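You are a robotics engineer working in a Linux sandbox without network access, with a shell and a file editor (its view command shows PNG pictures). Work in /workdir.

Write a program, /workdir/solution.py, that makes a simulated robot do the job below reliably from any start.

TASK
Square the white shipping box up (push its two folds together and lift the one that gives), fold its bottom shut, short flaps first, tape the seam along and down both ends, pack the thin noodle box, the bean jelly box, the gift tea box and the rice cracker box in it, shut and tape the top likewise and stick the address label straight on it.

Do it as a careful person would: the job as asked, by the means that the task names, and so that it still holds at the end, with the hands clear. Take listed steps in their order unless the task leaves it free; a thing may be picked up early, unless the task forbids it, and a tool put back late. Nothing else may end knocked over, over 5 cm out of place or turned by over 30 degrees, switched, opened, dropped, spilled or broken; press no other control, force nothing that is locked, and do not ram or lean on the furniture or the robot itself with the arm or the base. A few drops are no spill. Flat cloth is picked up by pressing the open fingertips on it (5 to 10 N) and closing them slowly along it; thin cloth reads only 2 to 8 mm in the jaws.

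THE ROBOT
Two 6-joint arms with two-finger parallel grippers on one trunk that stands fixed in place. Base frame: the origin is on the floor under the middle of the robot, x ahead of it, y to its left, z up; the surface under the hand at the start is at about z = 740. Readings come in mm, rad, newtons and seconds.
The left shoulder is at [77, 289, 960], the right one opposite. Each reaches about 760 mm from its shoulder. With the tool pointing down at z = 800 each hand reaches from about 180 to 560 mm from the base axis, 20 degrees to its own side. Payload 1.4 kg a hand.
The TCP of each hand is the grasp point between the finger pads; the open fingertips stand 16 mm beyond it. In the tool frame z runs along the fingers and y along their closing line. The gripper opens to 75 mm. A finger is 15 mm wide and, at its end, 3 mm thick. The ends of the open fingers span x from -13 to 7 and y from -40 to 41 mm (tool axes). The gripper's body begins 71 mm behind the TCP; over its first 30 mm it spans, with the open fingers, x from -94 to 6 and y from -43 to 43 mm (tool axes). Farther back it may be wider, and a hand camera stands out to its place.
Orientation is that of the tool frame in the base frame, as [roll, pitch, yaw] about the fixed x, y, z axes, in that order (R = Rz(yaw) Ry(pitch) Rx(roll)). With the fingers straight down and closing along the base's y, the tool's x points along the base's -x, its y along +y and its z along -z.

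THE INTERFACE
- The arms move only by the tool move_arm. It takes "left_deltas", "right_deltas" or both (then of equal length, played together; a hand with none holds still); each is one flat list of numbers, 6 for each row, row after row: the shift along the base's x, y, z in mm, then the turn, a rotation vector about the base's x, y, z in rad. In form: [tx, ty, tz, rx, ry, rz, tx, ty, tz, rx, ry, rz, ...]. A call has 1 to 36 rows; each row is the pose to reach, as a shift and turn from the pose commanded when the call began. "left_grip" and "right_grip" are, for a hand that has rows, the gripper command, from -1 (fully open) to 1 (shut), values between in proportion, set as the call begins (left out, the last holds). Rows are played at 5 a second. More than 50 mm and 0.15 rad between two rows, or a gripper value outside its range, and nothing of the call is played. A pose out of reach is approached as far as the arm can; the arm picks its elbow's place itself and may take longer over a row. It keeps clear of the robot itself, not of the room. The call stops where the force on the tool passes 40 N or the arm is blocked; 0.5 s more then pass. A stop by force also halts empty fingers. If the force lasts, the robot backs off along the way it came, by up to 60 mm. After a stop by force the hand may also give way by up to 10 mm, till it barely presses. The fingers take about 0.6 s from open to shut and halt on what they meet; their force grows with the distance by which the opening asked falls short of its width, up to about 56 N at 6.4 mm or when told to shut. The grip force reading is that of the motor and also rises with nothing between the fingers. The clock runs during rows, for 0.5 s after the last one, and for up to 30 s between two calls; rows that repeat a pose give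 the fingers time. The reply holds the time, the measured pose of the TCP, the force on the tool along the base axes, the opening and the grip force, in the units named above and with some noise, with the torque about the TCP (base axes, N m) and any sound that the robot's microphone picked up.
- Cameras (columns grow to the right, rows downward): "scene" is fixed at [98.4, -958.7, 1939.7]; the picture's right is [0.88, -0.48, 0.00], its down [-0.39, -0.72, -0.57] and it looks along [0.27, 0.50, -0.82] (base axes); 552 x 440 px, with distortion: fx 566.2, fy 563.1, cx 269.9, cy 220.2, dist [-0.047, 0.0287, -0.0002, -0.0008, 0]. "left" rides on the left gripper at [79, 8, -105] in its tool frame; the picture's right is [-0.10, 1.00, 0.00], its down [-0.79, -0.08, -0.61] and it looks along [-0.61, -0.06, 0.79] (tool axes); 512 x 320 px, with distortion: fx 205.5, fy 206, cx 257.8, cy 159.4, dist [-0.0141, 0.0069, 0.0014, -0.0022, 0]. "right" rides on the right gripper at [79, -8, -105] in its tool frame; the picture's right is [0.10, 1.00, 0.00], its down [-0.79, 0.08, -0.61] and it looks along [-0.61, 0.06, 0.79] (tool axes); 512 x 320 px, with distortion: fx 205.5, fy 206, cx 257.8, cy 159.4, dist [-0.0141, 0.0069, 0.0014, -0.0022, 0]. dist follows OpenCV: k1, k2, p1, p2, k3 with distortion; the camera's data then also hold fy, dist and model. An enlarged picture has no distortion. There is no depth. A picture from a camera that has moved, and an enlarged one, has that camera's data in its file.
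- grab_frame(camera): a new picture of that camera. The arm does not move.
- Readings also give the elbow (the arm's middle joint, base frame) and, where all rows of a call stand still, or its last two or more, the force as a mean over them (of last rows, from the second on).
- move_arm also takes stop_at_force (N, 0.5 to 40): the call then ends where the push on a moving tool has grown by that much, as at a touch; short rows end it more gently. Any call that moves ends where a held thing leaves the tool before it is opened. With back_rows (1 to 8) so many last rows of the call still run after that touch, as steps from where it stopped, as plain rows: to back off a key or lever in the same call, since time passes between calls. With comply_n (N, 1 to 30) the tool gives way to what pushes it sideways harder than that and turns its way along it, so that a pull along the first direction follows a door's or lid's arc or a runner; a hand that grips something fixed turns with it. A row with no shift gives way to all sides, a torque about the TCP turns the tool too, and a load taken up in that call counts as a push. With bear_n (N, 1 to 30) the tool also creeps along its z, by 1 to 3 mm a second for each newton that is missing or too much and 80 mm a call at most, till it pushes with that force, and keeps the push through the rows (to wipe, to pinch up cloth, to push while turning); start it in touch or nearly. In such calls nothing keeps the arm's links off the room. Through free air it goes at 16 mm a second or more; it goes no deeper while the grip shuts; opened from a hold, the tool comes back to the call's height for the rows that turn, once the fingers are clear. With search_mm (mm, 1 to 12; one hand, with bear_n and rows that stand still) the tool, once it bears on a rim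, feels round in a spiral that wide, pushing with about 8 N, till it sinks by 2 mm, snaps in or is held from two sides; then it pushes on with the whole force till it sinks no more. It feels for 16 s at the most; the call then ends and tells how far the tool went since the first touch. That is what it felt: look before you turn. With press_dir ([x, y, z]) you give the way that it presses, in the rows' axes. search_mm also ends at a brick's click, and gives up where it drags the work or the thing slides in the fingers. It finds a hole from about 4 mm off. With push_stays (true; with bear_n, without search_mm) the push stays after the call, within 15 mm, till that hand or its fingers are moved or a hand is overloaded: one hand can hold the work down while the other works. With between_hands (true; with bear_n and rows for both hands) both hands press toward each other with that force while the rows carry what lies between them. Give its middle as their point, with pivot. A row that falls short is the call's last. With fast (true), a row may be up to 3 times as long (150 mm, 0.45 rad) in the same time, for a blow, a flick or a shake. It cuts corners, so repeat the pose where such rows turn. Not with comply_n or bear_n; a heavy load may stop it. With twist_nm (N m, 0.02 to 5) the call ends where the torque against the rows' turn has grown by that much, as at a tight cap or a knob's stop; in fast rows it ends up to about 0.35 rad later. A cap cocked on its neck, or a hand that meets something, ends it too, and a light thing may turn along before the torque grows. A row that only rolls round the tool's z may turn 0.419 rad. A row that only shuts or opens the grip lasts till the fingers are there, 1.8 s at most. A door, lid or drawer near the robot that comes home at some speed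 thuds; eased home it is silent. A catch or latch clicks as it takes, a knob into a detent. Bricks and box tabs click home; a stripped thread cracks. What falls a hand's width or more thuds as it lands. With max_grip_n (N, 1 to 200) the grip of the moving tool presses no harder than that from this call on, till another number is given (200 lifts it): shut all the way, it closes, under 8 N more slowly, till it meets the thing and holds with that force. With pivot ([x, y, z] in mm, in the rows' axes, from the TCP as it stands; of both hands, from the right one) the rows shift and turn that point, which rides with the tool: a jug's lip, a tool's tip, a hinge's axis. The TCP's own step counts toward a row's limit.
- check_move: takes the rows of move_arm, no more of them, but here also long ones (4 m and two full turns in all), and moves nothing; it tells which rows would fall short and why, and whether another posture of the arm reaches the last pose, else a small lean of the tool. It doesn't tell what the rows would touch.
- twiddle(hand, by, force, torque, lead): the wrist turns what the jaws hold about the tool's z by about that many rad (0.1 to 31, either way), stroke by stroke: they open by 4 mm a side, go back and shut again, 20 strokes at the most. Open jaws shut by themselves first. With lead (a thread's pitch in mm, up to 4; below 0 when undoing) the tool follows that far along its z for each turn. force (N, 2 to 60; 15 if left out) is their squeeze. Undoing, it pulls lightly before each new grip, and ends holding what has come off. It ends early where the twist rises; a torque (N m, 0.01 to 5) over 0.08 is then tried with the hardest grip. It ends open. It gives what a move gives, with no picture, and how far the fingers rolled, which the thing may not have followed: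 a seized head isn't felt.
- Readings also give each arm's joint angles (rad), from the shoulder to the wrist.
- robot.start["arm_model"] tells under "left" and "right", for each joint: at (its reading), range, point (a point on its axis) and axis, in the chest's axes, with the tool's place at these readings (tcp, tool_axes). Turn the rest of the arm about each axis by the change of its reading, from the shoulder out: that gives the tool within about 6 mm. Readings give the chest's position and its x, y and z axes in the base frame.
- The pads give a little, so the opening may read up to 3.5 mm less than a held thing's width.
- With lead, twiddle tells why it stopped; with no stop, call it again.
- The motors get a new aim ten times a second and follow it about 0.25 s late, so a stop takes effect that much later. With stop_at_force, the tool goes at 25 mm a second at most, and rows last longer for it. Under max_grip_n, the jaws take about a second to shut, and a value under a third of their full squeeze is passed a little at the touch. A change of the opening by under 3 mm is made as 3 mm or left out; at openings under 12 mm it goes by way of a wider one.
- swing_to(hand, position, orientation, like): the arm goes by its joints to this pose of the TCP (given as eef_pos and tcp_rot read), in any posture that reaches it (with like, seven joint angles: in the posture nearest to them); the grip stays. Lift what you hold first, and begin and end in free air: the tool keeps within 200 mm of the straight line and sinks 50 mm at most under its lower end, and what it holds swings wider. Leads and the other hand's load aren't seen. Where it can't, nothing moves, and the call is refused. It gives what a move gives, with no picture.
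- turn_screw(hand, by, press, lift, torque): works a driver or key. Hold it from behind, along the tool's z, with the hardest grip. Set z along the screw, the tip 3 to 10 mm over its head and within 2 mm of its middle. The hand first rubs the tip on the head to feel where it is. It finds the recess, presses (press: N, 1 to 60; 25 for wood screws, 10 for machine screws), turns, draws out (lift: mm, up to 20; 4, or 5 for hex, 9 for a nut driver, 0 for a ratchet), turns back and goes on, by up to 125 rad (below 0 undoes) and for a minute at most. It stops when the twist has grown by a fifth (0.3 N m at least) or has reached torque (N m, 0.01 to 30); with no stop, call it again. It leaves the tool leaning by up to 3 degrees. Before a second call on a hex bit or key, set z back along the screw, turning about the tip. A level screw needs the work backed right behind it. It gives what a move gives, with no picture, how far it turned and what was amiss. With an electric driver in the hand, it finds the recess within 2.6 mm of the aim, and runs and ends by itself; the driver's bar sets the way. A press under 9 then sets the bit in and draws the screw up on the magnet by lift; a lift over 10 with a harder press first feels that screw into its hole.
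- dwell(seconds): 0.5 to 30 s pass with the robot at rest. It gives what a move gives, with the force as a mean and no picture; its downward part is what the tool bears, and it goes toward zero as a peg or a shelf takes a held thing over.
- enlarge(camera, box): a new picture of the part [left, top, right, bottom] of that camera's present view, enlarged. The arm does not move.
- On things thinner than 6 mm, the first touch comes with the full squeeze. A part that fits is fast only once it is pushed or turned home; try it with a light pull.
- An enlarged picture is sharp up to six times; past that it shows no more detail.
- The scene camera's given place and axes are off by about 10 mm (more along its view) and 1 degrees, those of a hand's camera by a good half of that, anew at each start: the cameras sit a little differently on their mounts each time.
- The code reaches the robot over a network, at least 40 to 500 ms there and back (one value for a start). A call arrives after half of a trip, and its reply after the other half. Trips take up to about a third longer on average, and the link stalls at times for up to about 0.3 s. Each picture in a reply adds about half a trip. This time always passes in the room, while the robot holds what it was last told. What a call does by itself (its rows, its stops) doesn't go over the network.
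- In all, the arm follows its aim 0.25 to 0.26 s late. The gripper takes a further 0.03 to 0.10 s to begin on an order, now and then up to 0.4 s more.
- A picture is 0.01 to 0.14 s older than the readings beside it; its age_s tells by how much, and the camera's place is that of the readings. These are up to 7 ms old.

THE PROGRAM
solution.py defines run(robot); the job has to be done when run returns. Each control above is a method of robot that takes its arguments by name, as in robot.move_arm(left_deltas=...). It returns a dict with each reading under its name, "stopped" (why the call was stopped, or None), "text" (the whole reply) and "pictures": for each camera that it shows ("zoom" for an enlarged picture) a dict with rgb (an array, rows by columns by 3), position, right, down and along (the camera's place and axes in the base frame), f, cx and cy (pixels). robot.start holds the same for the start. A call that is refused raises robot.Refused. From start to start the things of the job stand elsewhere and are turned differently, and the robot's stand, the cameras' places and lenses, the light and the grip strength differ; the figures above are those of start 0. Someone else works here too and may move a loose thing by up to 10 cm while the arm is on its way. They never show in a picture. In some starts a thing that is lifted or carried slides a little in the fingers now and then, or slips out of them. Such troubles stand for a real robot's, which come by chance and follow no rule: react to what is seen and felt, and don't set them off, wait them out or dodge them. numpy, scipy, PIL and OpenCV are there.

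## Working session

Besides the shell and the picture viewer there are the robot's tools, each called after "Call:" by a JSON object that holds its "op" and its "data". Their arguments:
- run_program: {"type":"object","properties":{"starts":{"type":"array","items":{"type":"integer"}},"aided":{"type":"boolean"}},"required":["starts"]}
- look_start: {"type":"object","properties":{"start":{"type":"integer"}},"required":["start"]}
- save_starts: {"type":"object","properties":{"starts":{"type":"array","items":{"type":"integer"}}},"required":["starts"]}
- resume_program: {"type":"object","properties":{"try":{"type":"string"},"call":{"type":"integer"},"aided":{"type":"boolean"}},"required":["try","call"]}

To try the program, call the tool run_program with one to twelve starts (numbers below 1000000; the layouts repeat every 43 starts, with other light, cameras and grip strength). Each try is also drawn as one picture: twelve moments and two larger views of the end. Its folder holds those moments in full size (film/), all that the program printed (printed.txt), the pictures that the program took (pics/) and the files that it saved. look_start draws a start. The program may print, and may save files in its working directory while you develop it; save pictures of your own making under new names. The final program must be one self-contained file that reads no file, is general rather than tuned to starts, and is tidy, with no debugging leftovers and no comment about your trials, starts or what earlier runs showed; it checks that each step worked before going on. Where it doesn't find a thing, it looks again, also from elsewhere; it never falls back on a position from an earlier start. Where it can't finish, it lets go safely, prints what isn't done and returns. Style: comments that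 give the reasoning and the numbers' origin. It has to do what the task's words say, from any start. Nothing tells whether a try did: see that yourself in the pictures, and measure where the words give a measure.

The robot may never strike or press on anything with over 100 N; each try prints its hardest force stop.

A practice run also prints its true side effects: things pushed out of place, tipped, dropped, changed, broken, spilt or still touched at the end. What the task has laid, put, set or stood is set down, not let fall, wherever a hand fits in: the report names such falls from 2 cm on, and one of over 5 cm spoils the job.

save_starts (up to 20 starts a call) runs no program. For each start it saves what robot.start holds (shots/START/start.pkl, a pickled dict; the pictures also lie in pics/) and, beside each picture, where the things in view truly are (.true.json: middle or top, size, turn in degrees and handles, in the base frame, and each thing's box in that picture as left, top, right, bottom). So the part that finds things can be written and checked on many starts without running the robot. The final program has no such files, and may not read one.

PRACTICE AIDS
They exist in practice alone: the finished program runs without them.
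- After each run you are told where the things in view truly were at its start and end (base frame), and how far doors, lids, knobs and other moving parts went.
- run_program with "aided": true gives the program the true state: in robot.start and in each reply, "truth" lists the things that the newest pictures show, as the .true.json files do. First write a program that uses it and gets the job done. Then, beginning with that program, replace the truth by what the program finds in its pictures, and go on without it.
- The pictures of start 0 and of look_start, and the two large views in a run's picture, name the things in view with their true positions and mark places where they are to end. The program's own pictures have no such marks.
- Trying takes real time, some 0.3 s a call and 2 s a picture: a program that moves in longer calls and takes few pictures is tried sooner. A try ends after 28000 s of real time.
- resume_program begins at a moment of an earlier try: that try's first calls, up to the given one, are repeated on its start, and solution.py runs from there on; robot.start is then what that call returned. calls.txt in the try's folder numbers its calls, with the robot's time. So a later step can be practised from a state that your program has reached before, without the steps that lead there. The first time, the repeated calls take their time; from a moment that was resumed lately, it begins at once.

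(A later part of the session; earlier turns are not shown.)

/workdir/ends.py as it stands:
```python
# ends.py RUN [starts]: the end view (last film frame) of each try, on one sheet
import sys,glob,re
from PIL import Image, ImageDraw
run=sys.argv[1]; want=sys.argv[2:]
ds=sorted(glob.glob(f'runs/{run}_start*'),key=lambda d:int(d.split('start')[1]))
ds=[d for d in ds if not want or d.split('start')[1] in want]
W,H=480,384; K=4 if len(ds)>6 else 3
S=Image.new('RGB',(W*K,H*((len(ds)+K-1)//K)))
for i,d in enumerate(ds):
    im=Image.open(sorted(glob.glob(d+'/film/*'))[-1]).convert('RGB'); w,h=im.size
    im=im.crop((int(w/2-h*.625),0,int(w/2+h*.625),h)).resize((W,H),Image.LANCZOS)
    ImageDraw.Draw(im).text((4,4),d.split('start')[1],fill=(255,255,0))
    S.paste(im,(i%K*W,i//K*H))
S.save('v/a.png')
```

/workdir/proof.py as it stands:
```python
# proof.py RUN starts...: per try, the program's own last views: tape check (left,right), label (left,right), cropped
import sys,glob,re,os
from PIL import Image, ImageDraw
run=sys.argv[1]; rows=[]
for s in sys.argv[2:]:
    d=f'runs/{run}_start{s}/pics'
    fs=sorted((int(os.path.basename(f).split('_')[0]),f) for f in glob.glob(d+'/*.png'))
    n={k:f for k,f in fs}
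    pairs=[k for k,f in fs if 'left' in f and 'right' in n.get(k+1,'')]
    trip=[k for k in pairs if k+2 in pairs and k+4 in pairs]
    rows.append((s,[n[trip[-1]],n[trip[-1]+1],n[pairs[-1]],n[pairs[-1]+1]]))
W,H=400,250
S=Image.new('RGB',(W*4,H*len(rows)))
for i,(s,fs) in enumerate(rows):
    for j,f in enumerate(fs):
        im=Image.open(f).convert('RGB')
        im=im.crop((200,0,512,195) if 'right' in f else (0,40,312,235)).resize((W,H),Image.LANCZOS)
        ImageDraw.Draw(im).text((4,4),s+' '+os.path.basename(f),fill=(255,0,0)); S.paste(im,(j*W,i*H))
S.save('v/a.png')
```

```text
truly, at the start (base frame, mm): white shipping box middle [407.0, -221.0, 742.0], turned -83.0 degrees; thin noodle box middle [564.0, 145.0, 754.0], turned -97.0 degrees; white shipping box inside top [362.0, -227.0, 828.0], turned -83.0 degrees; bean jelly box middle [335.0, -33.0, 755.0], turned -3.0 degrees; gift tea box middle [302.0, 74.0, 760.0], turned 16.0 degrees; rice cracker box middle [421.0, 221.0, 760.0], turned -29.0 degrees; address label middle [564.0, -46.0, 815.0], turned -72.0 degrees; white shipping box left wall middle [402.0, -186.0, 749.0], turned to 2.0 degrees (shut 90.0, open 0.0); white shipping box left bottom flap middle [313.0, -198.0, 749.0], turned to 0.0 degrees (shut 90.0, open 0.0); white shipping box front bottom flap middle [313.0, -233.0, 742.0], turned to 0.0 degrees (shut 90.0, open 0.0); white shipping box left top flap middle [491.0, -175.0, 749.0], turned to 0.0 degrees (shut 90.0, open 0.0); white shipping box front top flap middle [500.0, -209.0, 742.0], turned to 0.0 degrees (shut 90.0, open 0.0); white shipping box back wall middle [428.0, -390.0, 752.0], turned to 178.0 degrees (shut 90.0, open 0.0); white shipping box back bottom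 flap middle [335.0, -402.0, 752.0], turned to 0.0 degrees (shut 90.0, open 0.0); white shipping box back top flap middle [521.0, -378.0, 752.0], turned to 0.0 degrees (shut 90.0, open 0.0); white shipping box right wall middle [433.0, -425.0, 745.0], turned to 2.0 degrees (shut 90.0, open 0.0)
truly, at the end (base frame, mm): white shipping box middle [404.0, -357.0, 792.0], turned 174.0 degrees; address label middle [418.0, -230.0, 845.0], turned -96.0 degrees; blue tape gun middle [408.0, -610.0, 769.0], turned 9.0 degrees; white shipping box front top flap middle [409.0, -314.0, 843.0], turned to 90.1 degrees (shut 90.0, open 0.0); white shipping box right top flap middle [334.0, -261.0, 839.0], turned to 89.9 degrees (shut 90.0, open 0.0); white shipping box front bottom flap middle [409.0, -314.0, 742.0], turned to 90.0 degrees (shut 90.0, open 0.0); white shipping box back top flap middle [416.0, -227.0, 843.0], turned to 90.1 degrees (shut 90.0, open 0.0); white shipping box right wall middle [291.0, -257.0, 792.0], turned to 89.4 degrees (shut 90.0, open 0.0)
truly, parts that move: white shipping box left wall turns from 90 (shut) to 0 (open) degrees: 2 at the start, 2 to 135 on the way, 89.4 at the end; white shipping box left bottom flap turns from 90 (shut) to 0 (open) degrees: 0 at the start, 0 to 95.7 on the way, 89.7 at the end; white shipping box front bottom flap turns from 90 (shut) to 0 (open) degrees: 0 at the start, -0.2 to 90.3 on the way, 90 at the end; white shipping box left top flap turns from 90 (shut) to 0 (open) degrees: 0 at the start, 0 to 104 on the way, 89.9 at the end; white shipping box front top flap turns from 90 (shut) to 0 (open) degrees: 0 at the start, -0.4 to 90.3 on the way, 90.1 at the end; white shipping box back wall turns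 from 90 (shut) to 0 (open) degrees: 178 at the start, 45 to 178 on the way, 90.6 at the end; white shipping box back bottom flap turns from 90 (shut) to 0 (open) degrees: 0 at the start, -0.9 to 90.3 on the way, 90 at the end; white shipping box back top flap turns from 90 (shut) to 0 (open) degrees: 0 at the start, -0.8 to 90.3 on the way, 90.1 at the end

start 369: the program ran to its end; ended at 1780 s after 832 calls; force stops 0; side effects: none; picture: runs/114_start369/film.png
truly, at the start (base frame, mm): white shipping box middle [320.0, -81.0, 742.0], turned -98.0 degrees; thin noodle box middle [488.0, 352.0, 754.0], turned -53.0 degrees; white shipping box inside top [276.0, -75.0, 828.0], turned -98.0 degrees; bean jelly box middle [316.0, 107.0, 755.0], turned -164.0 degrees; gift tea box middle [302.0, 198.0, 760.0], turned 1.0 degrees; rice cracker box middle [297.0, 326.0, 760.0], turned -79.0 degrees; address label middle [466.0, 151.0, 815.0], turned -79.0 degrees; white shipping box left wall middle [325.0, -46.0, 749.0], turned to 2.0 degrees (shut 90.0, open 0.0); white shipping box left top flap middle [414.0, -60.0, 749.0], turned to 0.0 degrees (shut 90.0, open 0.0); white shipping box left bottom flap middle [236.0, -33.0, 749.0], turned to 0.0 degrees (shut 90.0, open 0.0); white shipping box front top flap middle [413.0, -95.0, 742.0], turned to 0.0 degrees (shut 90.0, open 0.0); white shipping box front bottom flap middle [227.0, -67.0, 742.0], turned to 0.0 degrees (shut 90.0, open 0.0); white shipping box back wall middle [295.0, -249.0, 752.0], turned to 178.0 degrees (shut 90.0, open 0.0); white shipping box back top flap middle [388.0, -263.0, 752.0], turned to 0.0 degrees (shut 90.0, open 0.0); white shipping box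 back bottom flap middle [202.0, -235.0, 752.0], turned to 0.0 degrees (shut 90.0, open 0.0); label feeder middle [491.0, 156.0, 777.0], turned -79.0 degrees
truly, at the end (base frame, mm): white shipping box middle [396.0, -324.0, 792.0], turned 173.0 degrees; address label middle [412.0, -196.0, 845.0], turned -96.0 degrees; blue tape gun middle [359.0, -542.0, 769.0], turned -4.0 degrees; white shipping box front top flap middle [401.0, -281.0, 843.0], turned to 90.1 degrees (shut 90.0, open 0.0); white shipping box right top flap middle [327.0, -228.0, 839.0], turned to 89.9 degrees (shut 90.0, open 0.0); label feeder middle [491.0, 156.0, 777.0], turned -79.0 degrees; white shipping box front bottom flap middle [401.0, -281.0, 742.0], turned to 90.0 degrees (shut 90.0, open 0.0); white shipping box back top flap middle [409.0, -194.0, 843.0], turned to 90.2 degrees (shut 90.0, open 0.0); white shipping box right wall middle [284.0, -223.0, 792.0], turned to 89.2 degrees (shut 90.0, open 0.0); white shipping box left wall middle [526.0, -252.0, 792.0], turned to 89.2 degrees (shut 90.0, open 0.0)
truly, parts that move: white shipping box left wall turns from 90 (shut) to 0 (open) degrees: 2 at the start, 2 to 135 on the way, 89.2 at the end; white shipping box left top flap turns from 90 (shut) to 0 (open) degrees: 0 at the start, 0 to 104 on the way, 89.9 at the end; white shipping box left bottom flap turns from 90 (shut) to 0 (open) degrees: 0 at the start, 0 to 104.3 on the way, 89.7 at the end; white shipping box front top flap turns from 90 (shut) to 0 (open) degrees: 0 at the start, -1.3 to 90.3 on the way, 90.1 at the end; white shipping box front bottom flap turns from 90 (shut) to 0 (open) degrees: 0 at the start, -0.5 to 90.3 on the way, 90 at the end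; white shipping box back wall turns from 90 (shut) to 0 (open) degrees: 178 at the start, 45 to 178 on the way, 90.8 at the end; white shipping box back top flap turns from 90 (shut) to 0 (open) degrees: 0 at the start, -0.1 to 90.3 on the way, 90.2 at the end; white shipping box back bottom flap turns from 90 (shut) to 0 (open) degrees: 0 at the start, -0.4 to 90.3 on the way, 90 at the end
Trouble with taping the top: stopped in row 5 (right hand): the held thing left the tool; the commanded pose is now the measured one

start 370: the program ran to its end; ended at 1733 s after 858 calls; force stops 0; side effects: none; picture: runs/114_start370/film.png
truly, at the start (base frame, mm): white shipping box middle [349.0, -147.0, 742.0], turned -3.0 degrees; thin noodle box middle [465.0, 255.0, 754.0], turned 27.0 degrees; white shipping box inside top [347.0, -192.0, 828.0], turned -3.0 degrees; bean jelly box middle [357.0, 22.0, 755.0], turned -2.0 degrees; gift tea box middle [393.0, 117.0, 760.0], turned -81.0 degrees; rice cracker box middle [284.0, 122.0, 760.0], turned -1.0 degrees; address label middle [506.0, 58.0, 815.0], turned -87.0 degrees; white shipping box left top flap middle [319.0, -56.0, 749.0], turned to 0.0 degrees (shut 90.0, open 0.0); white shipping box left wall middle [314.0, -145.0, 749.0], turned to 2.0 degrees (shut 90.0, open 0.0); white shipping box front top flap middle [354.0, -53.0, 742.0], turned to 0.0 degrees (shut 90.0, open 0.0); white shipping box left bottom flap middle [310.0, -235.0, 749.0], turned to 0.0 degrees (shut 90.0, open 0.0); white shipping box front bottom flap middle [345.0, -241.0, 742.0], turned to 0.0 degrees (shut 90.0, open 0.0); label feeder middle [532.0, 59.0, 777.0], turned -87.0 degrees; white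 shipping box back top flap middle [524.0, -61.0, 752.0], turned to 0.0 degrees (shut 90.0, open 0.0); white shipping box back wall middle [519.0, -155.0, 752.0], turned to 178.0 degrees (shut 90.0, open 0.0); white shipping box back bottom flap middle [515.0, -249.0, 752.0], turned to 0.0 degrees (shut 90.0, open 0.0)
truly, at the end (base frame, mm): white shipping box middle [432.0, -334.0, 792.0], turned 177.0 degrees; address label middle [441.0, -207.0, 845.0], turned -93.0 degrees; white shipping box front top flap middle [434.0, -291.0, 843.0], turned to 90.1 degrees (shut 90.0, open 0.0); blue tape gun middle [539.0, -611.0, 769.0], turned -4.0 degrees; white shipping box right top flap middle [357.0, -244.0, 839.0], turned to 89.9 degrees (shut 90.0, open 0.0); white shipping box right wall middle [314.0, -241.0, 792.0], turned to 89.9 degrees (shut 90.0, open 0.0); white shipping box front bottom flap middle [434.0, -291.0, 742.0], turned to 90.0 degrees (shut 90.0, open 0.0); white shipping box back top flap middle [438.0, -204.0, 843.0], turned to 90.1 degrees (shut 90.0, open 0.0)
truly, parts that move: white shipping box left top flap turns from 90 (shut) to 0 (open) degrees: 0 at the start, 0 to 103.9 on the way, 89.9 at the end; white shipping box left wall turns from 90 (shut) to 0 (open) degrees: 2 at the start, 2 to 135 on the way, 89.9 at the end; white shipping box front top flap turns from 90 (shut) to 0 (open) degrees: 0 at the start, -3.6 to 90.3 on the way, 90.1 at the end; white shipping box left bottom flap turns from 90 (shut) to 0 (open) degrees: 0 at the start, 0 to 96.3 on the way, 89.7 at the end; white shipping box front bottom flap turns from 90 (shut) to 0 (open) degrees: 0 at the start, -0.1 to 90.3 on the way, 90 at the end; white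 shipping box back top flap turns from 90 (shut) to 0 (open) degrees: 0 at the start, -0.1 to 90.3 on the way, 90.1 at the end; white shipping box back wall turns from 90 (shut) to 0 (open) degrees: 178 at the start, 45 to 178 on the way, 90.1 at the end; white shipping box back bottom flap turns from 90 (shut) to 0 (open) degrees: 0 at the start, -0.1 to 90.3 on the way, 90 at the end
Trouble with packing: stopped in row 5 (right hand): the held thing left the tool; the commanded pose is now the measured one
Trouble with packing: stopped in row 5 (left hand): the held thing left the tool; the commanded pose is now the measured one
Trouble with packing: stopped in row 1 (right hand): the held thing left the tool; the commanded pose is now the measured one

start 371: the program ran to its end; ended at 1541 s after 758 calls; force stops 0; side effects: none; picture: runs/114_start371/film.png
truly, at the start (base frame, mm): thin noodle box middle [533.0, 174.0, 754.0], turned -180.0 degrees; white shipping box inside top [402.0, -234.0, 828.0], turned -84.0 degrees; bean jelly box middle [495.0, -1.0, 755.0], turned 79.0 degrees; gift tea box middle [352.0, -48.0, 760.0], turned -18.0 degrees; rice cracker box middle [384.0, 136.0, 760.0], turned 26.0 degrees; address label middle [592.0, -13.0, 815.0], turned -80.0 degrees; white shipping box left bottom flap middle [353.0, -204.0, 749.0], turned to 0.0 degrees (shut 90.0, open 0.0); white shipping box front bottom flap middle [353.0, -239.0, 742.0], turned to 0.0 degrees (shut 90.0, open 0.0); white shipping box left wall middle [442.0, -194.0, 749.0], turned to 2.0 degrees (shut 90.0, open 0.0); white shipping box back bottom flap middle [371.0, -408.0, 752.0], turned to 0.0 degrees (shut 90.0, open 0.0); white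 shipping box back wall middle [464.0, -398.0, 752.0], turned to 178.0 degrees (shut 90.0, open 0.0); white shipping box left top flap middle [532.0, -184.0, 749.0], turned to 0.0 degrees (shut 90.0, open 0.0); white shipping box right bottom flap middle [379.0, -443.0, 745.0], turned to -0.0 degrees (shut 90.0, open 0.0); white shipping box front top flap middle [539.0, -219.0, 742.0], turned to 0.0 degrees (shut 90.0, open 0.0); white shipping box back top flap middle [558.0, -388.0, 752.0], turned to 0.0 degrees (shut 90.0, open 0.0)
truly, at the end (base frame, mm): white shipping box middle [415.0, -357.0, 792.0], turned 176.0 degrees; address label middle [426.0, -229.0, 845.0], turned -92.0 degrees; white shipping box front top flap middle [418.0, -314.0, 843.0], turned to 90.1 degrees (shut 90.0, open 0.0); blue tape gun middle [464.0, -715.0, 769.0], turned -7.0 degrees; white shipping box right top flap middle [342.0, -266.0, 839.0], turned to 89.9 degrees (shut 90.0, open 0.0); white shipping box right wall middle [299.0, -263.0, 792.0], turned to 89.9 degrees (shut 90.0, open 0.0); white shipping box front bottom flap middle [418.0, -314.0, 742.0], turned to 90.0 degrees (shut 90.0, open 0.0); white shipping box back top flap middle [423.0, -227.0, 843.0], turned to 90.1 degrees (shut 90.0, open 0.0)
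truly, parts that move: white shipping box left bottom flap turns from 90 (shut) to 0 (open) degrees: 0 at the start, 0 to 96.1 on the way, 89.7 at the end; white shipping box front bottom flap turns from 90 (shut) to 0 (open) degrees: 0 at the start, -0.7 to 90.3 on the way, 90 at the end; white shipping box left wall turns from 90 (shut) to 0 (open) degrees: 2 at the start, 2 to 135 on the way, 89.9 at the end; white shipping box back bottom flap turns from 90 (shut) to 0 (open) degrees: 0 at the start, 0 to 90.3 on the way, 90 at the end; white shipping box back wall turns from 90 (shut) to 0 (open) degrees: 178 at the start, 45 to 178 on the way, 90.1 at the end; white shipping box left top flap turns from 90 (shut) to 0 (open) degrees: 0 at the start, 0 to 103.8 on the way, 89.9 at the end; white shipping box right bottom flap turns from 90 (shut) to 0 (open) degrees: -0 at the start, -0 to 107.2 on the way, 89.7 at the end; white shipping box front top flap turns from 90 (shut) to 0 (open) degrees: 0 at the start, -0.5 to 90.3 on the way, 90.1 at the end
Trouble with taping the bottom: stopped in row 6 (right hand): the held thing left the tool; the commanded pose is now the measured one

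start 372: the program ran to its end; ended at 1618 s after 839 calls; force stops 0; side effects: none; picture: runs/114_start372/film.png
truly, at the start (base frame, mm): white shipping box middle [390.0, -115.0, 742.0], turned -90.0 degrees; thin noodle box middle [516.0, 310.0, 754.0], turned -70.0 degrees; white shipping box inside top [345.0, -115.0, 828.0], turned -90.0 degrees; bean jelly box middle [433.0, 125.0, 755.0], turned -82.0 degrees; gift tea box middle [327.0, 159.0, 760.0], turned -170.0 degrees; rice cracker box middle [310.0, 273.0, 760.0], turned 141.0 degrees; address label middle [525.0, 100.0, 815.0], turned -90.0 degrees; white shipping box left bottom flap middle [300.0, -80.0, 749.0], turned to 0.0 degrees (shut 90.0, open 0.0); white shipping box front bottom flap middle [296.0, -115.0, 742.0], turned to 0.0 degrees (shut 90.0, open 0.0); white shipping box left wall middle [390.0, -80.0, 749.0], turned to 2.0 degrees (shut 90.0, open 0.0); white shipping box left top flap middle [480.0, -80.0, 749.0], turned to 0.0 degrees (shut 90.0, open 0.0); white shipping box back bottom flap middle [296.0, -285.0, 752.0], turned to 0.0 degrees (shut 90.0, open 0.0); white shipping box front top flap middle [484.0, -115.0, 742.0], turned to 0.0 degrees (shut 90.0, open 0.0); white shipping box back wall middle [390.0, -285.0, 752.0], turned to 178.0 degrees (shut 90.0, open 0.0); white shipping box right bottom flap middle [300.0, -320.0, 745.0], turned to -0.0 degrees (shut 90.0, open 0.0); white shipping box right wall middle [390.0, -320.0, 745.0], turned to 2.0 degrees (shut 90.0, open 0.0)
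truly, at the end (base frame, mm): white shipping box middle [422.0, -321.0, 792.0], turned 175.0 degrees; address label middle [432.0, -196.0, 845.0], turned -95.0 degrees; blue tape gun middle [424.0, -546.0, 769.0], turned 10.0 degrees; white shipping box front top flap middle [425.0, -278.0, 843.0], turned to 90.1 degrees (shut 90.0, open 0.0); white shipping box right top flap middle [350.0, -228.0, 839.0], turned to 89.9 degrees (shut 90.0, open 0.0); white shipping box left top flap middle [507.0, -241.0, 839.0], turned to 89.9 degrees (shut 90.0, open 0.0); white shipping box front bottom flap middle [425.0, -278.0, 742.0], turned to 90.0 degrees (shut 90.0, open 0.0); white shipping box right wall middle [307.0, -225.0, 792.0], turned to 89.6 degrees (shut 90.0, open 0.0); white shipping box back top flap middle [431.0, -191.0, 843.0], turned to 90.1 degrees (shut 90.0, open 0.0); white shipping box left wall middle [550.0, -245.0, 792.0], turned to 89.6 degrees (shut 90.0, open 0.0)
truly, parts that move: white shipping box left bottom flap turns from 90 (shut) to 0 (open) degrees: 0 at the start, 0 to 107.2 on the way, 89.7 at the end; white shipping box front bottom flap turns from 90 (shut) to 0 (open) degrees: 0 at the start, -0.8 to 90.3 on the way, 90 at the end; white shipping box left wall turns from 90 (shut) to 0 (open) degrees: 2 at the start, 2 to 135 on the way, 89.6 at the end; white shipping box left top flap turns from 90 (shut) to 0 (open) degrees: 0 at the start, 0 to 103.9 on the way, 89.9 at the end; white shipping box back bottom flap turns from 90 (shut) to 0 (open) degrees: 0 at the start, 0 to 90.3 on the way, 90 at the end; white shipping box front top flap turns from 90 (shut) to 0 (open) degrees: 0 at the start, -0.4 to 90.3 on the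 way, 90.1 at the end; white shipping box back wall turns from 90 (shut) to 0 (open) degrees: 178 at the start, 45 to 178 on the way, 90.4 at the end; white shipping box right bottom flap turns from 90 (shut) to 0 (open) degrees: -0 at the start, -0 to 101.9 on the way, 89.7 at the end
Trouble with packing: stopped in row 4 (left hand): the held thing left the tool; the commanded pose is now the measured one

start 373: the program ran to its end; ended at 1515 s after 797 calls; force stops 0; side effects: none; picture: runs/114_start373/film.png
truly, at the start (base frame, mm): white shipping box middle [331.0, -180.0, 742.0], turned -79.0 degrees; thin noodle box middle [453.0, 251.0, 754.0], turned -153.0 degrees; white shipping box inside top [287.0, -189.0, 828.0], turned -79.0 degrees; bean jelly box middle [442.0, 10.0, 755.0], turned -176.0 degrees; gift tea box middle [441.0, 101.0, 760.0], turned 28.0 degrees; rice cracker box middle [296.0, 210.0, 760.0], turned -162.0 degrees; address label middle [560.0, 65.0, 815.0], turned -88.0 degrees; white shipping box left wall middle [324.0, -146.0, 749.0], turned to 2.0 degrees (shut 90.0, open 0.0); white shipping box left bottom flap middle [236.0, -163.0, 749.0], turned to 0.0 degrees (shut 90.0, open 0.0); white shipping box front bottom flap middle [239.0, -198.0, 742.0], turned to 0.0 degrees (shut 90.0, open 0.0); white shipping box left top flap middle [413.0, -129.0, 749.0], turned to 0.0 degrees (shut 90.0, open 0.0); white shipping box front top flap middle [423.0, -163.0, 742.0], turned to 0.0 degrees (shut 90.0, open 0.0); white shipping box back wall middle [363.0, -347.0, 752.0], turned to 178.0 degrees (shut 90.0, open 0.0); white shipping box back bottom flap middle [270.0, -365.0, 752.0], turned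 to 0.0 degrees (shut 90.0, open 0.0); white shipping box back top flap middle [455.0, -330.0, 752.0], turned to 0.0 degrees (shut 90.0, open 0.0); white shipping box right wall middle [369.0, -382.0, 745.0], turned to 2.0 degrees (shut 90.0, open 0.0)
truly, at the end (base frame, mm): white shipping box middle [415.0, -320.0, 792.0], turned 174.0 degrees; address label middle [426.0, -190.0, 845.0], turned -96.0 degrees; blue tape gun middle [410.0, -555.0, 769.0], turned -6.0 degrees; white shipping box front top flap middle [420.0, -277.0, 843.0], turned to 90.1 degrees (shut 90.0, open 0.0); white shipping box right top flap middle [346.0, -225.0, 839.0], turned to 89.9 degrees (shut 90.0, open 0.0); white shipping box left top flap middle [502.0, -243.0, 839.0], turned to 89.9 degrees (shut 90.0, open 0.0); white shipping box front bottom flap middle [420.0, -277.0, 742.0], turned to 90.0 degrees (shut 90.0, open 0.0); white shipping box right wall middle [303.0, -220.0, 792.0], turned to 89.3 degrees (shut 90.0, open 0.0); white shipping box back top flap middle [428.0, -190.0, 843.0], turned to 90.1 degrees (shut 90.0, open 0.0); white shipping box left wall middle [545.0, -247.0, 792.0], turned to 89.3 degrees (shut 90.0, open 0.0)
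truly, parts that move: white shipping box left wall turns from 90 (shut) to 0 (open) degrees: 2 at the start, 2 to 135 on the way, 89.3 at the end; white shipping box left bottom flap turns from 90 (shut) to 0 (open) degrees: 0 at the start, 0 to 96.7 on the way, 89.7 at the end; white shipping box front bottom flap turns from 90 (shut) to 0 (open) degrees: 0 at the start, 0 to 90.3 on the way, 90 at the end; white shipping box left top flap turns from 90 (shut) to 0 (open) degrees: 0 at the start, 0 to 104 on the way, 89.9 at the end; white shipping box front top flap turns from 90 (shut) to 0 (open) degrees: 0 at the start, -1.3 to 90.3 on the way, 90.1 at the end; white shipping box back wall turns from 90 (shut) to 0 (open) degrees: 178 at the start, 45 to 178 on the way, 90.7 at the end; white shipping box back bottom flap turns from 90 (shut) to 0 (open) degrees: 0 at the start, -0.3 to 90.3 on the way, 90 at the end; white shipping box back top flap turns from 90 (shut) to 0 (open) degrees: 0 at the start, -0.1 to 90.3 on the way, 90.1 at the end
Trouble with packing: stopped in row 1 (left hand): the held thing left the tool; the commanded pose is now the measured one
```

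```bash
cd /workdir; python3 ends.py 114 && cp v/a.png v/ends114.png; python3 proof.py 114 362 363 364 365 366 367 && cp v/a.png v/proof114a.png; python3 proof.py 114 368 369 370 371 372 373 && cp v/a.png v/proof114b.png; for d in runs/114_*; do echo "$d: $(cat $d/printed.txt | cut -c1-70 | tr '\n' '|')"; done; grep -il thud runs/114_*/calls.txt; head -c 600 runs/114_start365/calls.txt
```

```text
runs/114_start362: 
runs/114_start363: 
runs/114_start364: 
runs/114_start365: Trouble with packing: stopped in row 4 (right hand): the held thing le|
runs/114_start366: 
runs/114_start367: 
runs/114_start368: 
runs/114_start369: Trouble with taping the top: stopped in row 5 (right hand): the held t|
runs/114_start370: Trouble with packing: stopped in row 5 (right hand): the held thing le|Trouble with packing: stopped in row 5 (left hand): the held thing lef|Trouble with packing: stopped in row 1 (right hand): the held thing le|
runs/114_start371: Trouble with taping the bottom: stopped in row 6 (right hand): the hel|
runs/114_start372: Trouble with packing: stopped in row 4 (left hand): the held thing lef|
runs/114_start373: Trouble with packing: stopped in row 1 (left hand): the held thing lef|
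1 3.4 s move_arm
2 3.4 s grab_frame
3 3.5 s grab_frame
4 9.9 s move_arm
5 9.9 s grab_frame
6 13.5 s move_arm
7 13.6 s grab_frame
8 15.6 s move_arm
9 15.6 s grab_frame
10 18.6 s move_arm
11 18.7 s grab_frame
12 22.3 s move_arm
13 22.4 s grab_frame
14 24.6 s move_arm
15 24.6 s grab_frame
16 27.1 s move_arm
17 27.2 s grab_frame
18 30.2 s move_arm
19 30.2 s grab_frame
20 33.2 s move_arm
21 33.3 s grab_frame
22 36.1 s move_arm
23 36.1 s grab_frame
24 38.5 s move_arm
25 38.6 s grab_frame
26 42.4 s move_arm
27 42.5 s grab_frame
28 45.5 s move_arm
29 48.2 s move_arm
30 48.3 s grab_frame
31 50.1 s move
```

View /workdir/v/ends114.png

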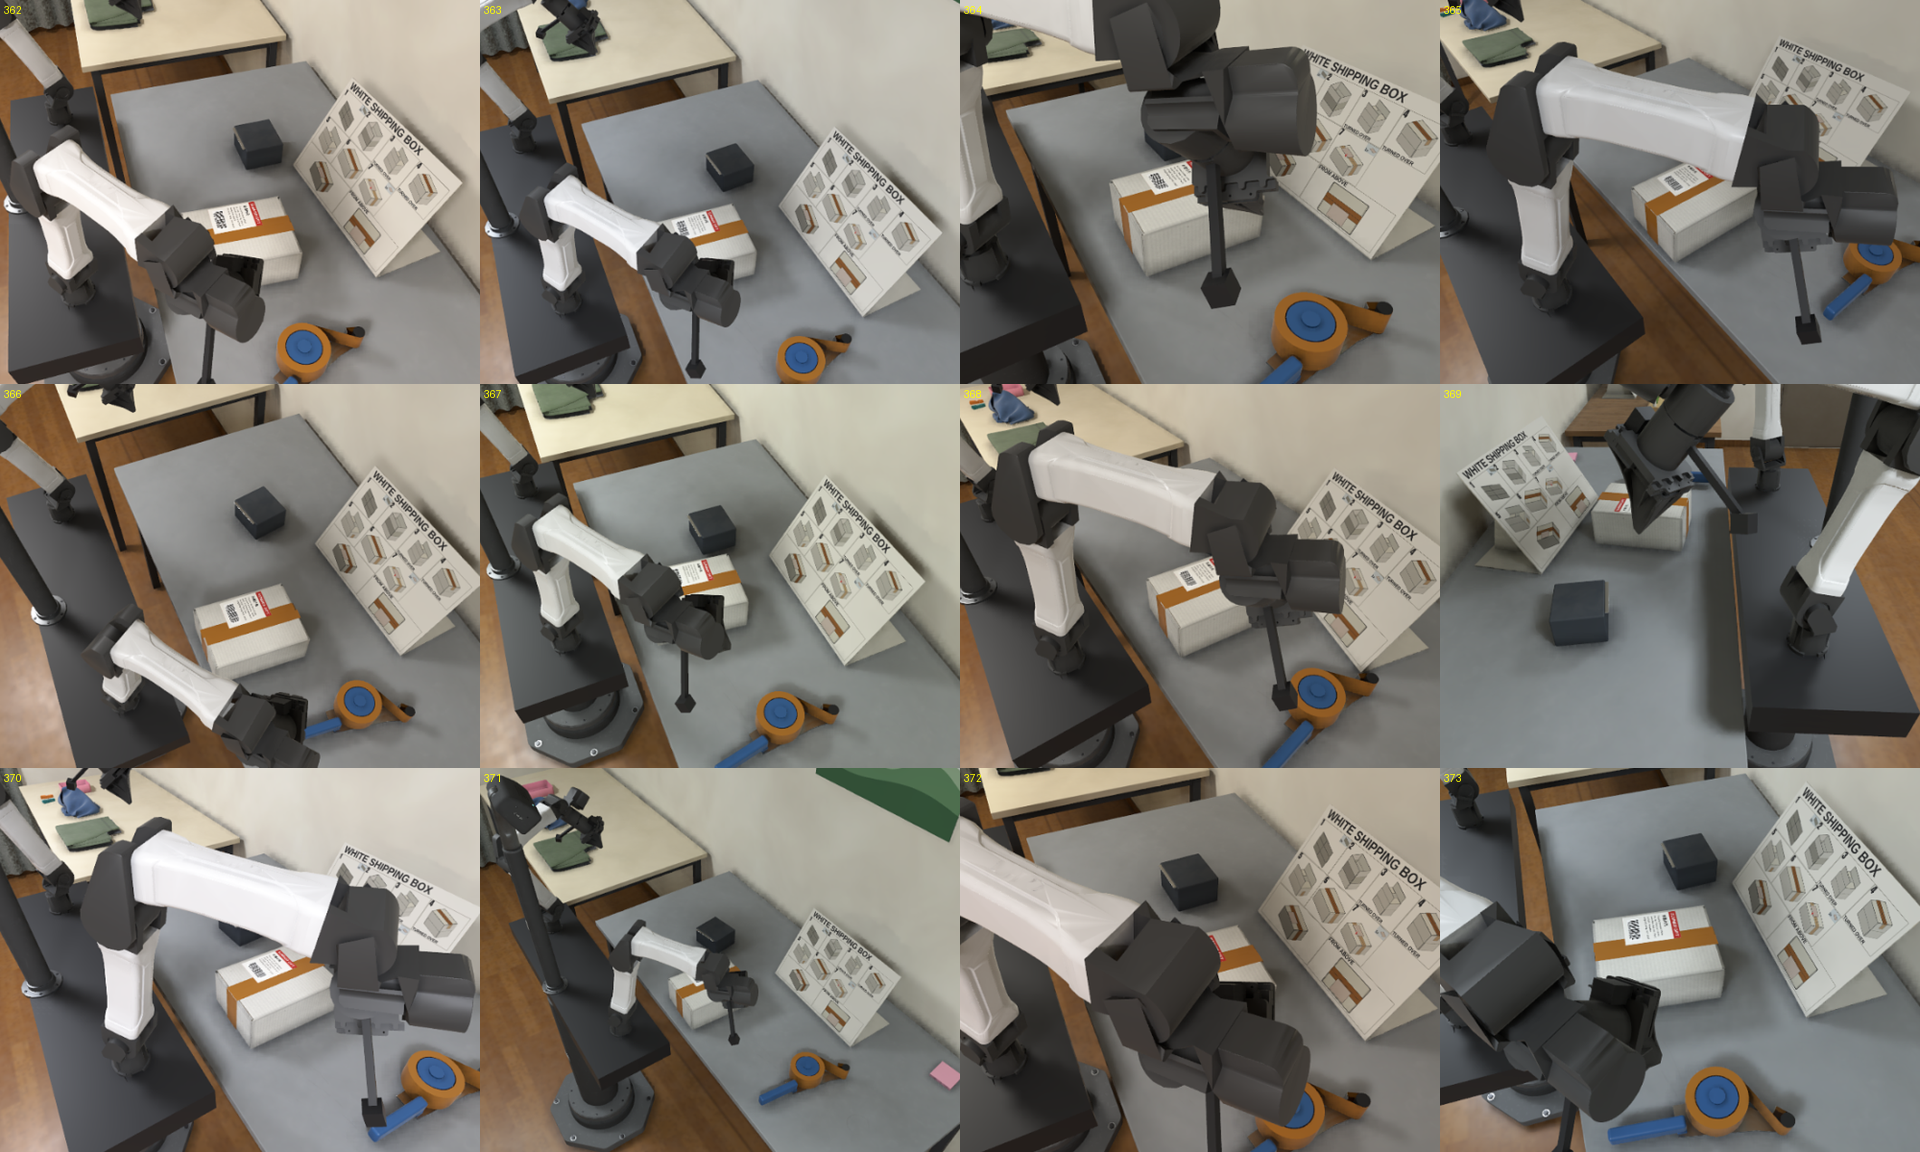

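View /workdir/v/proof114a.png

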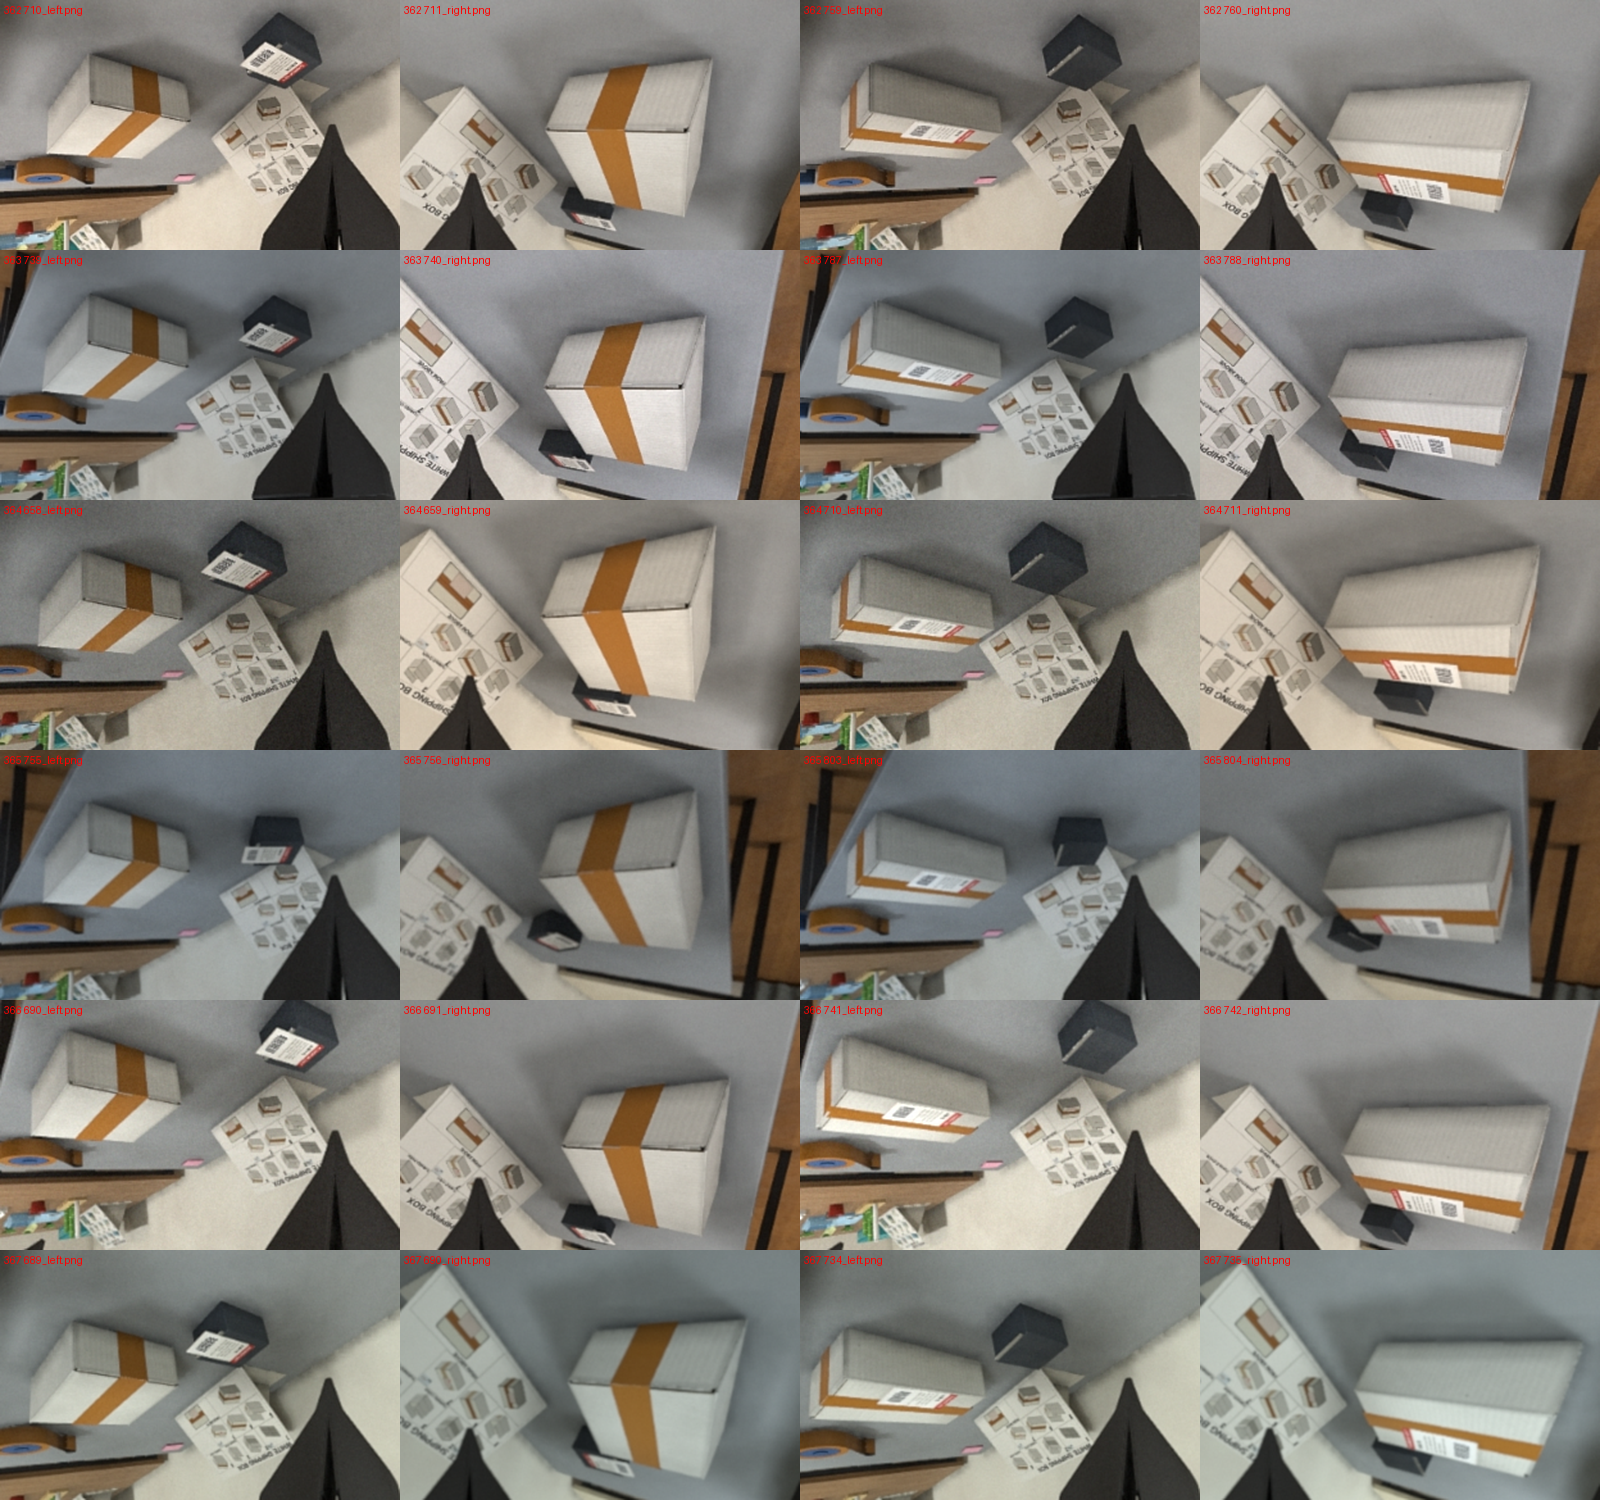

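View /workdir/v/proof114b.png

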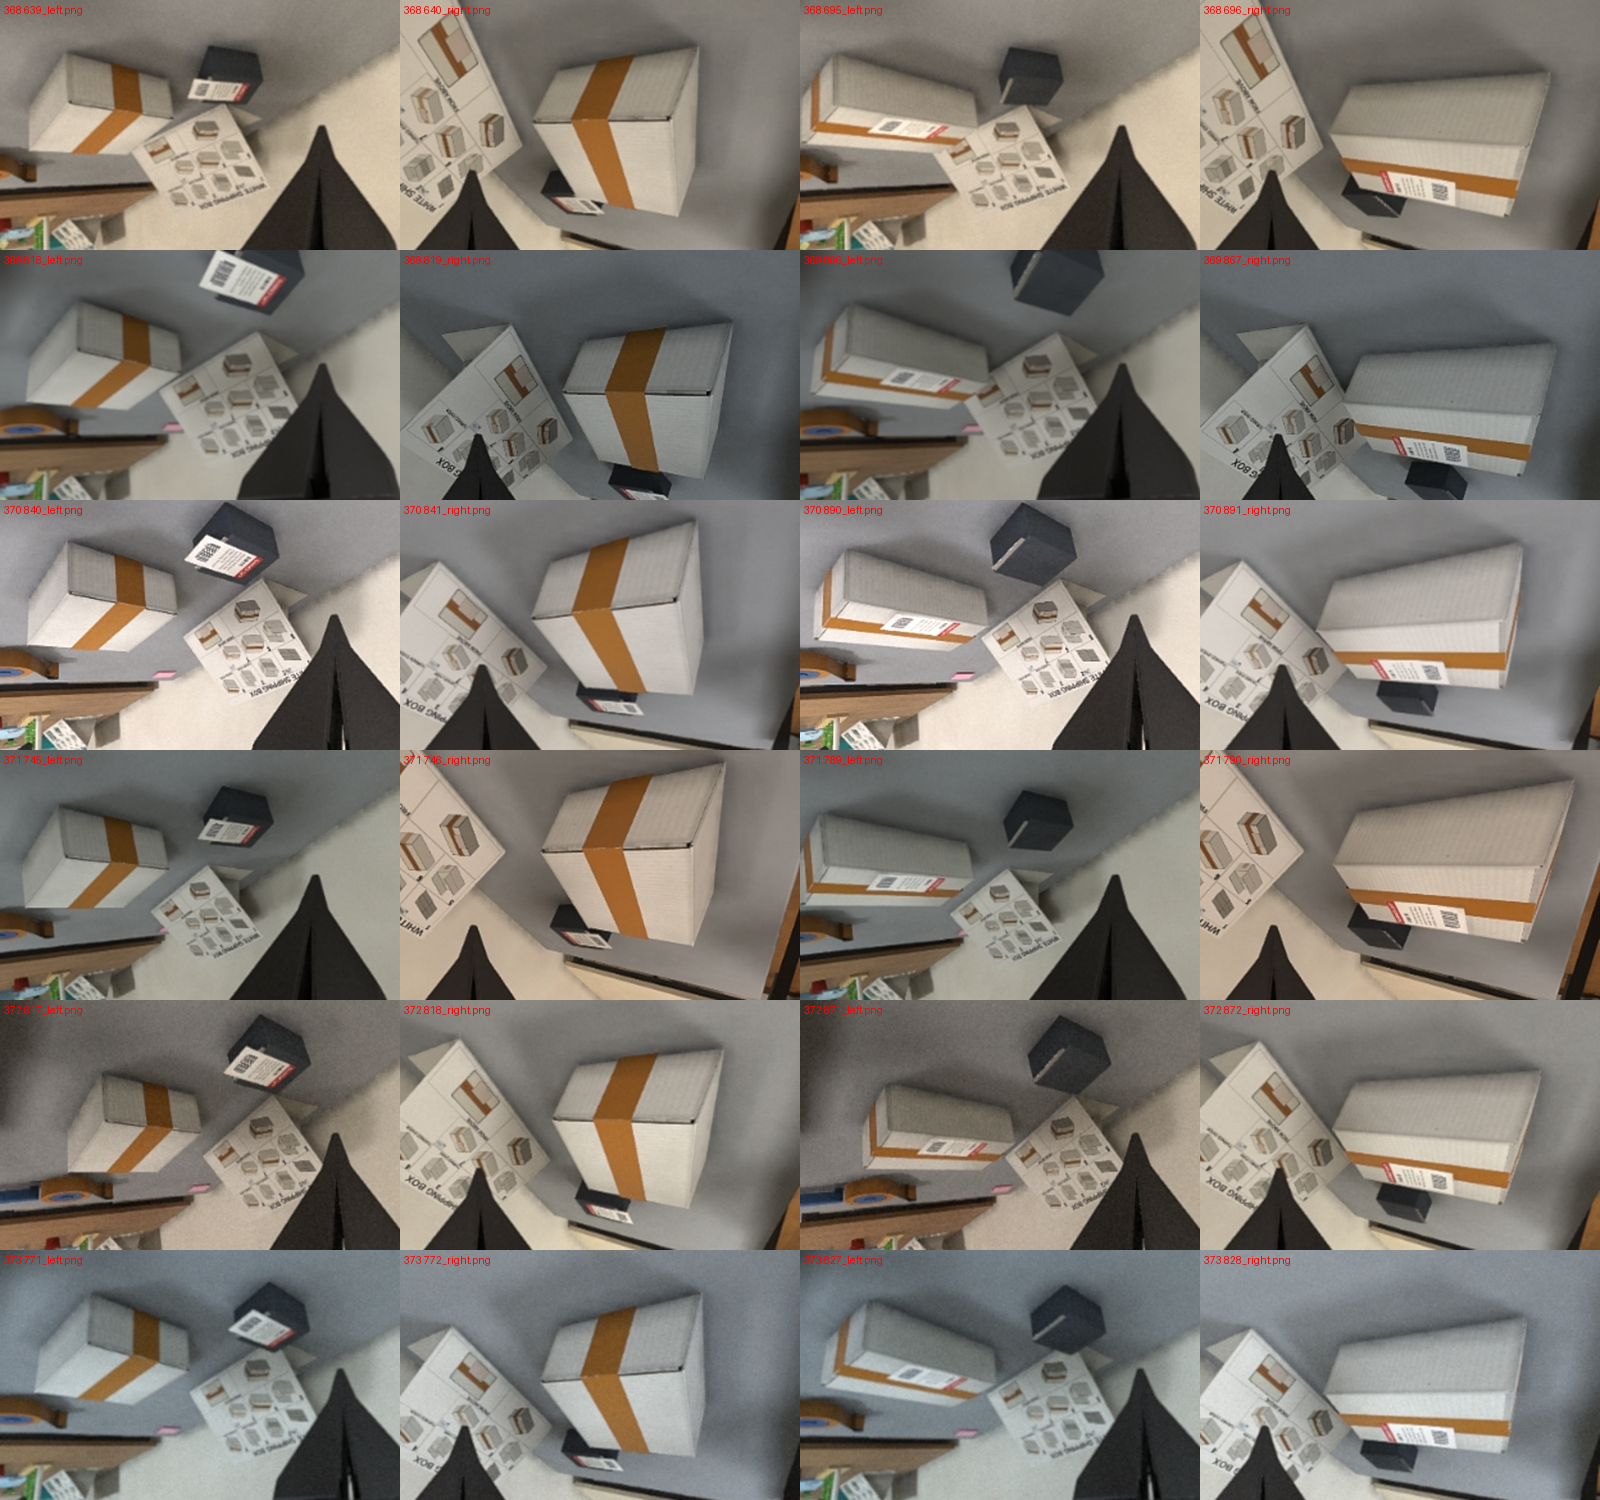

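```bash
cd /workdir && sed -n 112,185p src/steps3.py | cut -c1-170; ls runs/114_start370/pics/*.png | xargs -n1 basename | sed 's/_left.png/l/;s/_right.png/r/;s/_scene.png/s/' | tr '\n' ' '
```

```text
        """Draws an item that no hand can grip nearer by its top."""
        self.drag(1, left=way)
        self.rest('left')

    def put_in(self, name, hold):
        """Sets the item on the lower of the two stacks."""
        taken = self.take('right', name, hold)
        if taken:
            item, box = self.goods[name], self.box
            side, way = min(self.stacks, key=self.stacks.get), np.sign(item.u @ box.u)
            middle, roll = STACKS[side]
            there = lambda across, floor: Block((*box.at(-way * hold[0] * hold[4], across)[:2], box.yaw + 90 * (1 - way)), item.size, floor)
            over, entering = holding(there(0, box.size[2] + 16), hold), holding(there(0.6 * middle, 120), hold, 0, roll * way / 2)
            self.move(right=self.lane('right', self.goal('right'), CLEAR['right']))
            self.swing(right=over)
            self.settle(right=over)
            self.move(right=entering, speed=100)
            self.put('right', there(middle, self.stacks[side]), hold, roll * way)
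            self.move(right=[entering, over], speed=120)
            self.note('packed', name, self.stacks, look='right', truth=True)  #dev
        else:
            self.move(right=self.lane('right', self.goal('right'), CLEAR['right']))
        self.rest('right')
        return taken

    def find_fallen(self, name):
        """Finds an item that has slipped out of a hand. In the carton it is put on its stack, or else the stacks go on from it."""
        box = self.box
        self.swing(right=by_tip(box.at(-25, 0, 50), tool(-Z, -box.u)), hold=2, grip={'right': -1})
        views = self.look('right')
        self.rest('right')
        inside = np.array([box.at(along, across, 35 - box.size[2]) for along in range(-100, 101, 5) for across in range(-70, 71, 5)])
        self.note('colour inside', (views[0].sample(GOODS[name][1], inside) > 0.2).mean(), truth=True)  #dev
        if (views[0].sample(GOODS[name][1], inside) > 0.2).mean() < 0.015:
            self.goods[name], self.lost = self.find_item(name, self.look_aside()), None
            return
        shapes = [Item(name, on_side, floor) for on_side in (False, True) for floor in {FLOOR, *self.stacks.values()}]
        match = max((best_match(shape, views, search(shape, views, grid(box.pose, 78, 6), range(0, 180, 8), 4)) for shape in shapes),
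                    key=lambda match: match.score)
        item = self.goods[name] = Block(match.pose, match.shape.size, match.shape.floor)
        self.lost = None
        walls = [part_of(box.pose, offset, (*size, box.size[2])) for s in (-1, 1) for offset, size in (((s * 120, 0), (7, 177)), ((0, s * 85), (247, 7)))]
        tilt = -np.clip((item.c - box.c) @ item.v / 3.5, -14, 14)
        holds = [(way, 0, -tilt, 0, way * np.clip((box.c - item.c) @ item.u, -24, 24)) for way in (1, -1)]
        hold = match.share > 0.5 and next((hold for hold in holds if self.fits('right', item, hold, walls)), None)
        self.note('fallen inside', item.pose, item.size, item.c[2], match.share, hold)  #dev
        if not (hold and self.put_in(name, hold)):
            self.lies(name, item)

    def pack(self):
        if not self.lost:
            self.check_goods(self.look_aside())
        for _ in range(24):
            self.straighten(OPEN, self.station + self.aside)
            if self.lost:
                self.find_fallen(self.lost)
            elif self.goods:
                step, *how = self.next_move()
                self.note(step.__name__, *[getattr(x, 'pose', x) for x in how if not isinstance(x, list)])  #dev
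                self.attempts[how[0]] += 1
                if not step(*how):                                      # unless it was set down, only a look tells where it lies
                    self.check_goods(self.look_aside())
            if not self.goods:
                return
        raise Trouble('the hands do not get at the ' + ' and the '.join(self.goods))

    # ------------------------------------------------------------ the label

    def on_feeder(self, slant, pitch, back, up=0.0):
        """The left hand at the label's overhanging end, its tips `back` mm from the label's middle."""
        ahead = turn(Z, self.label[2]) @ X
        return pinching(vec(*self.label[:2], TABLE + 75 + up + (back - 42) * pitch / 75) - back * ahead, ahead, slant, pitch)

    def on_lid(self, slant, along, up, across=BESIDE):
000l 000r 000s 002l 003r 006l 008l 011l 013l 016l 018l 020l 023l 026l 028l 031l 033l 037r 039r 042r 044r 047r 049r 052r 054r 057r 059r 062r 064r 069r 074r 086r 089l 090r 097l 098r 105l 106r 112l 113r 120l 121r 142l 143r 158l 159r 160l 161r 198l 199r 204l 205r 206l 207r 217r 222r 247l 248r 249l 250r 260r 262r 267r 292l 293r 294l 295r 296l 297r 301l 302r 307l 308r 312l 313r 314l 315r 320r 323r 348l 349r 350l 351r 352l 353r 366l 367r 381l 382r 383l 384r 386l 388l 391r 393r 395r 397r 399l 401r 404r 407r 418l 419r 421r 424l 425r 427l 429l 432r 434r 436r 438r 440l 441r 444r 448r 469l 470r 473l 476l 487l 488r 491r 493l 494r 496l 498l 501r 503r 505r 507r 509l 510r 513l 518l 533l 534r 537r 540r 552l 553r 555r 557l 558r 561l 563l 566r 568r 570r 572r 574l 575r 578r 583r 602l 603r 606l 609l 610r 612l 614l 617r 619r 621r 623r 625l 626r 629l 633l 650l 651r 654r 657r 673l 674r 677r 680r 700l 701r 735l 736r 737l 738r 747r 750r 774l 775r 776l 777r 778l 779r 784l 785r 790l 791r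 796l 797r 798l 799r 803r 808r 834l 835r 840l 841r 842l 843r 844l 845r 849l 850r 854l 855r 857l 858r 875r 877r 888l 889r 890l 891r 902r 907r 918r 
```

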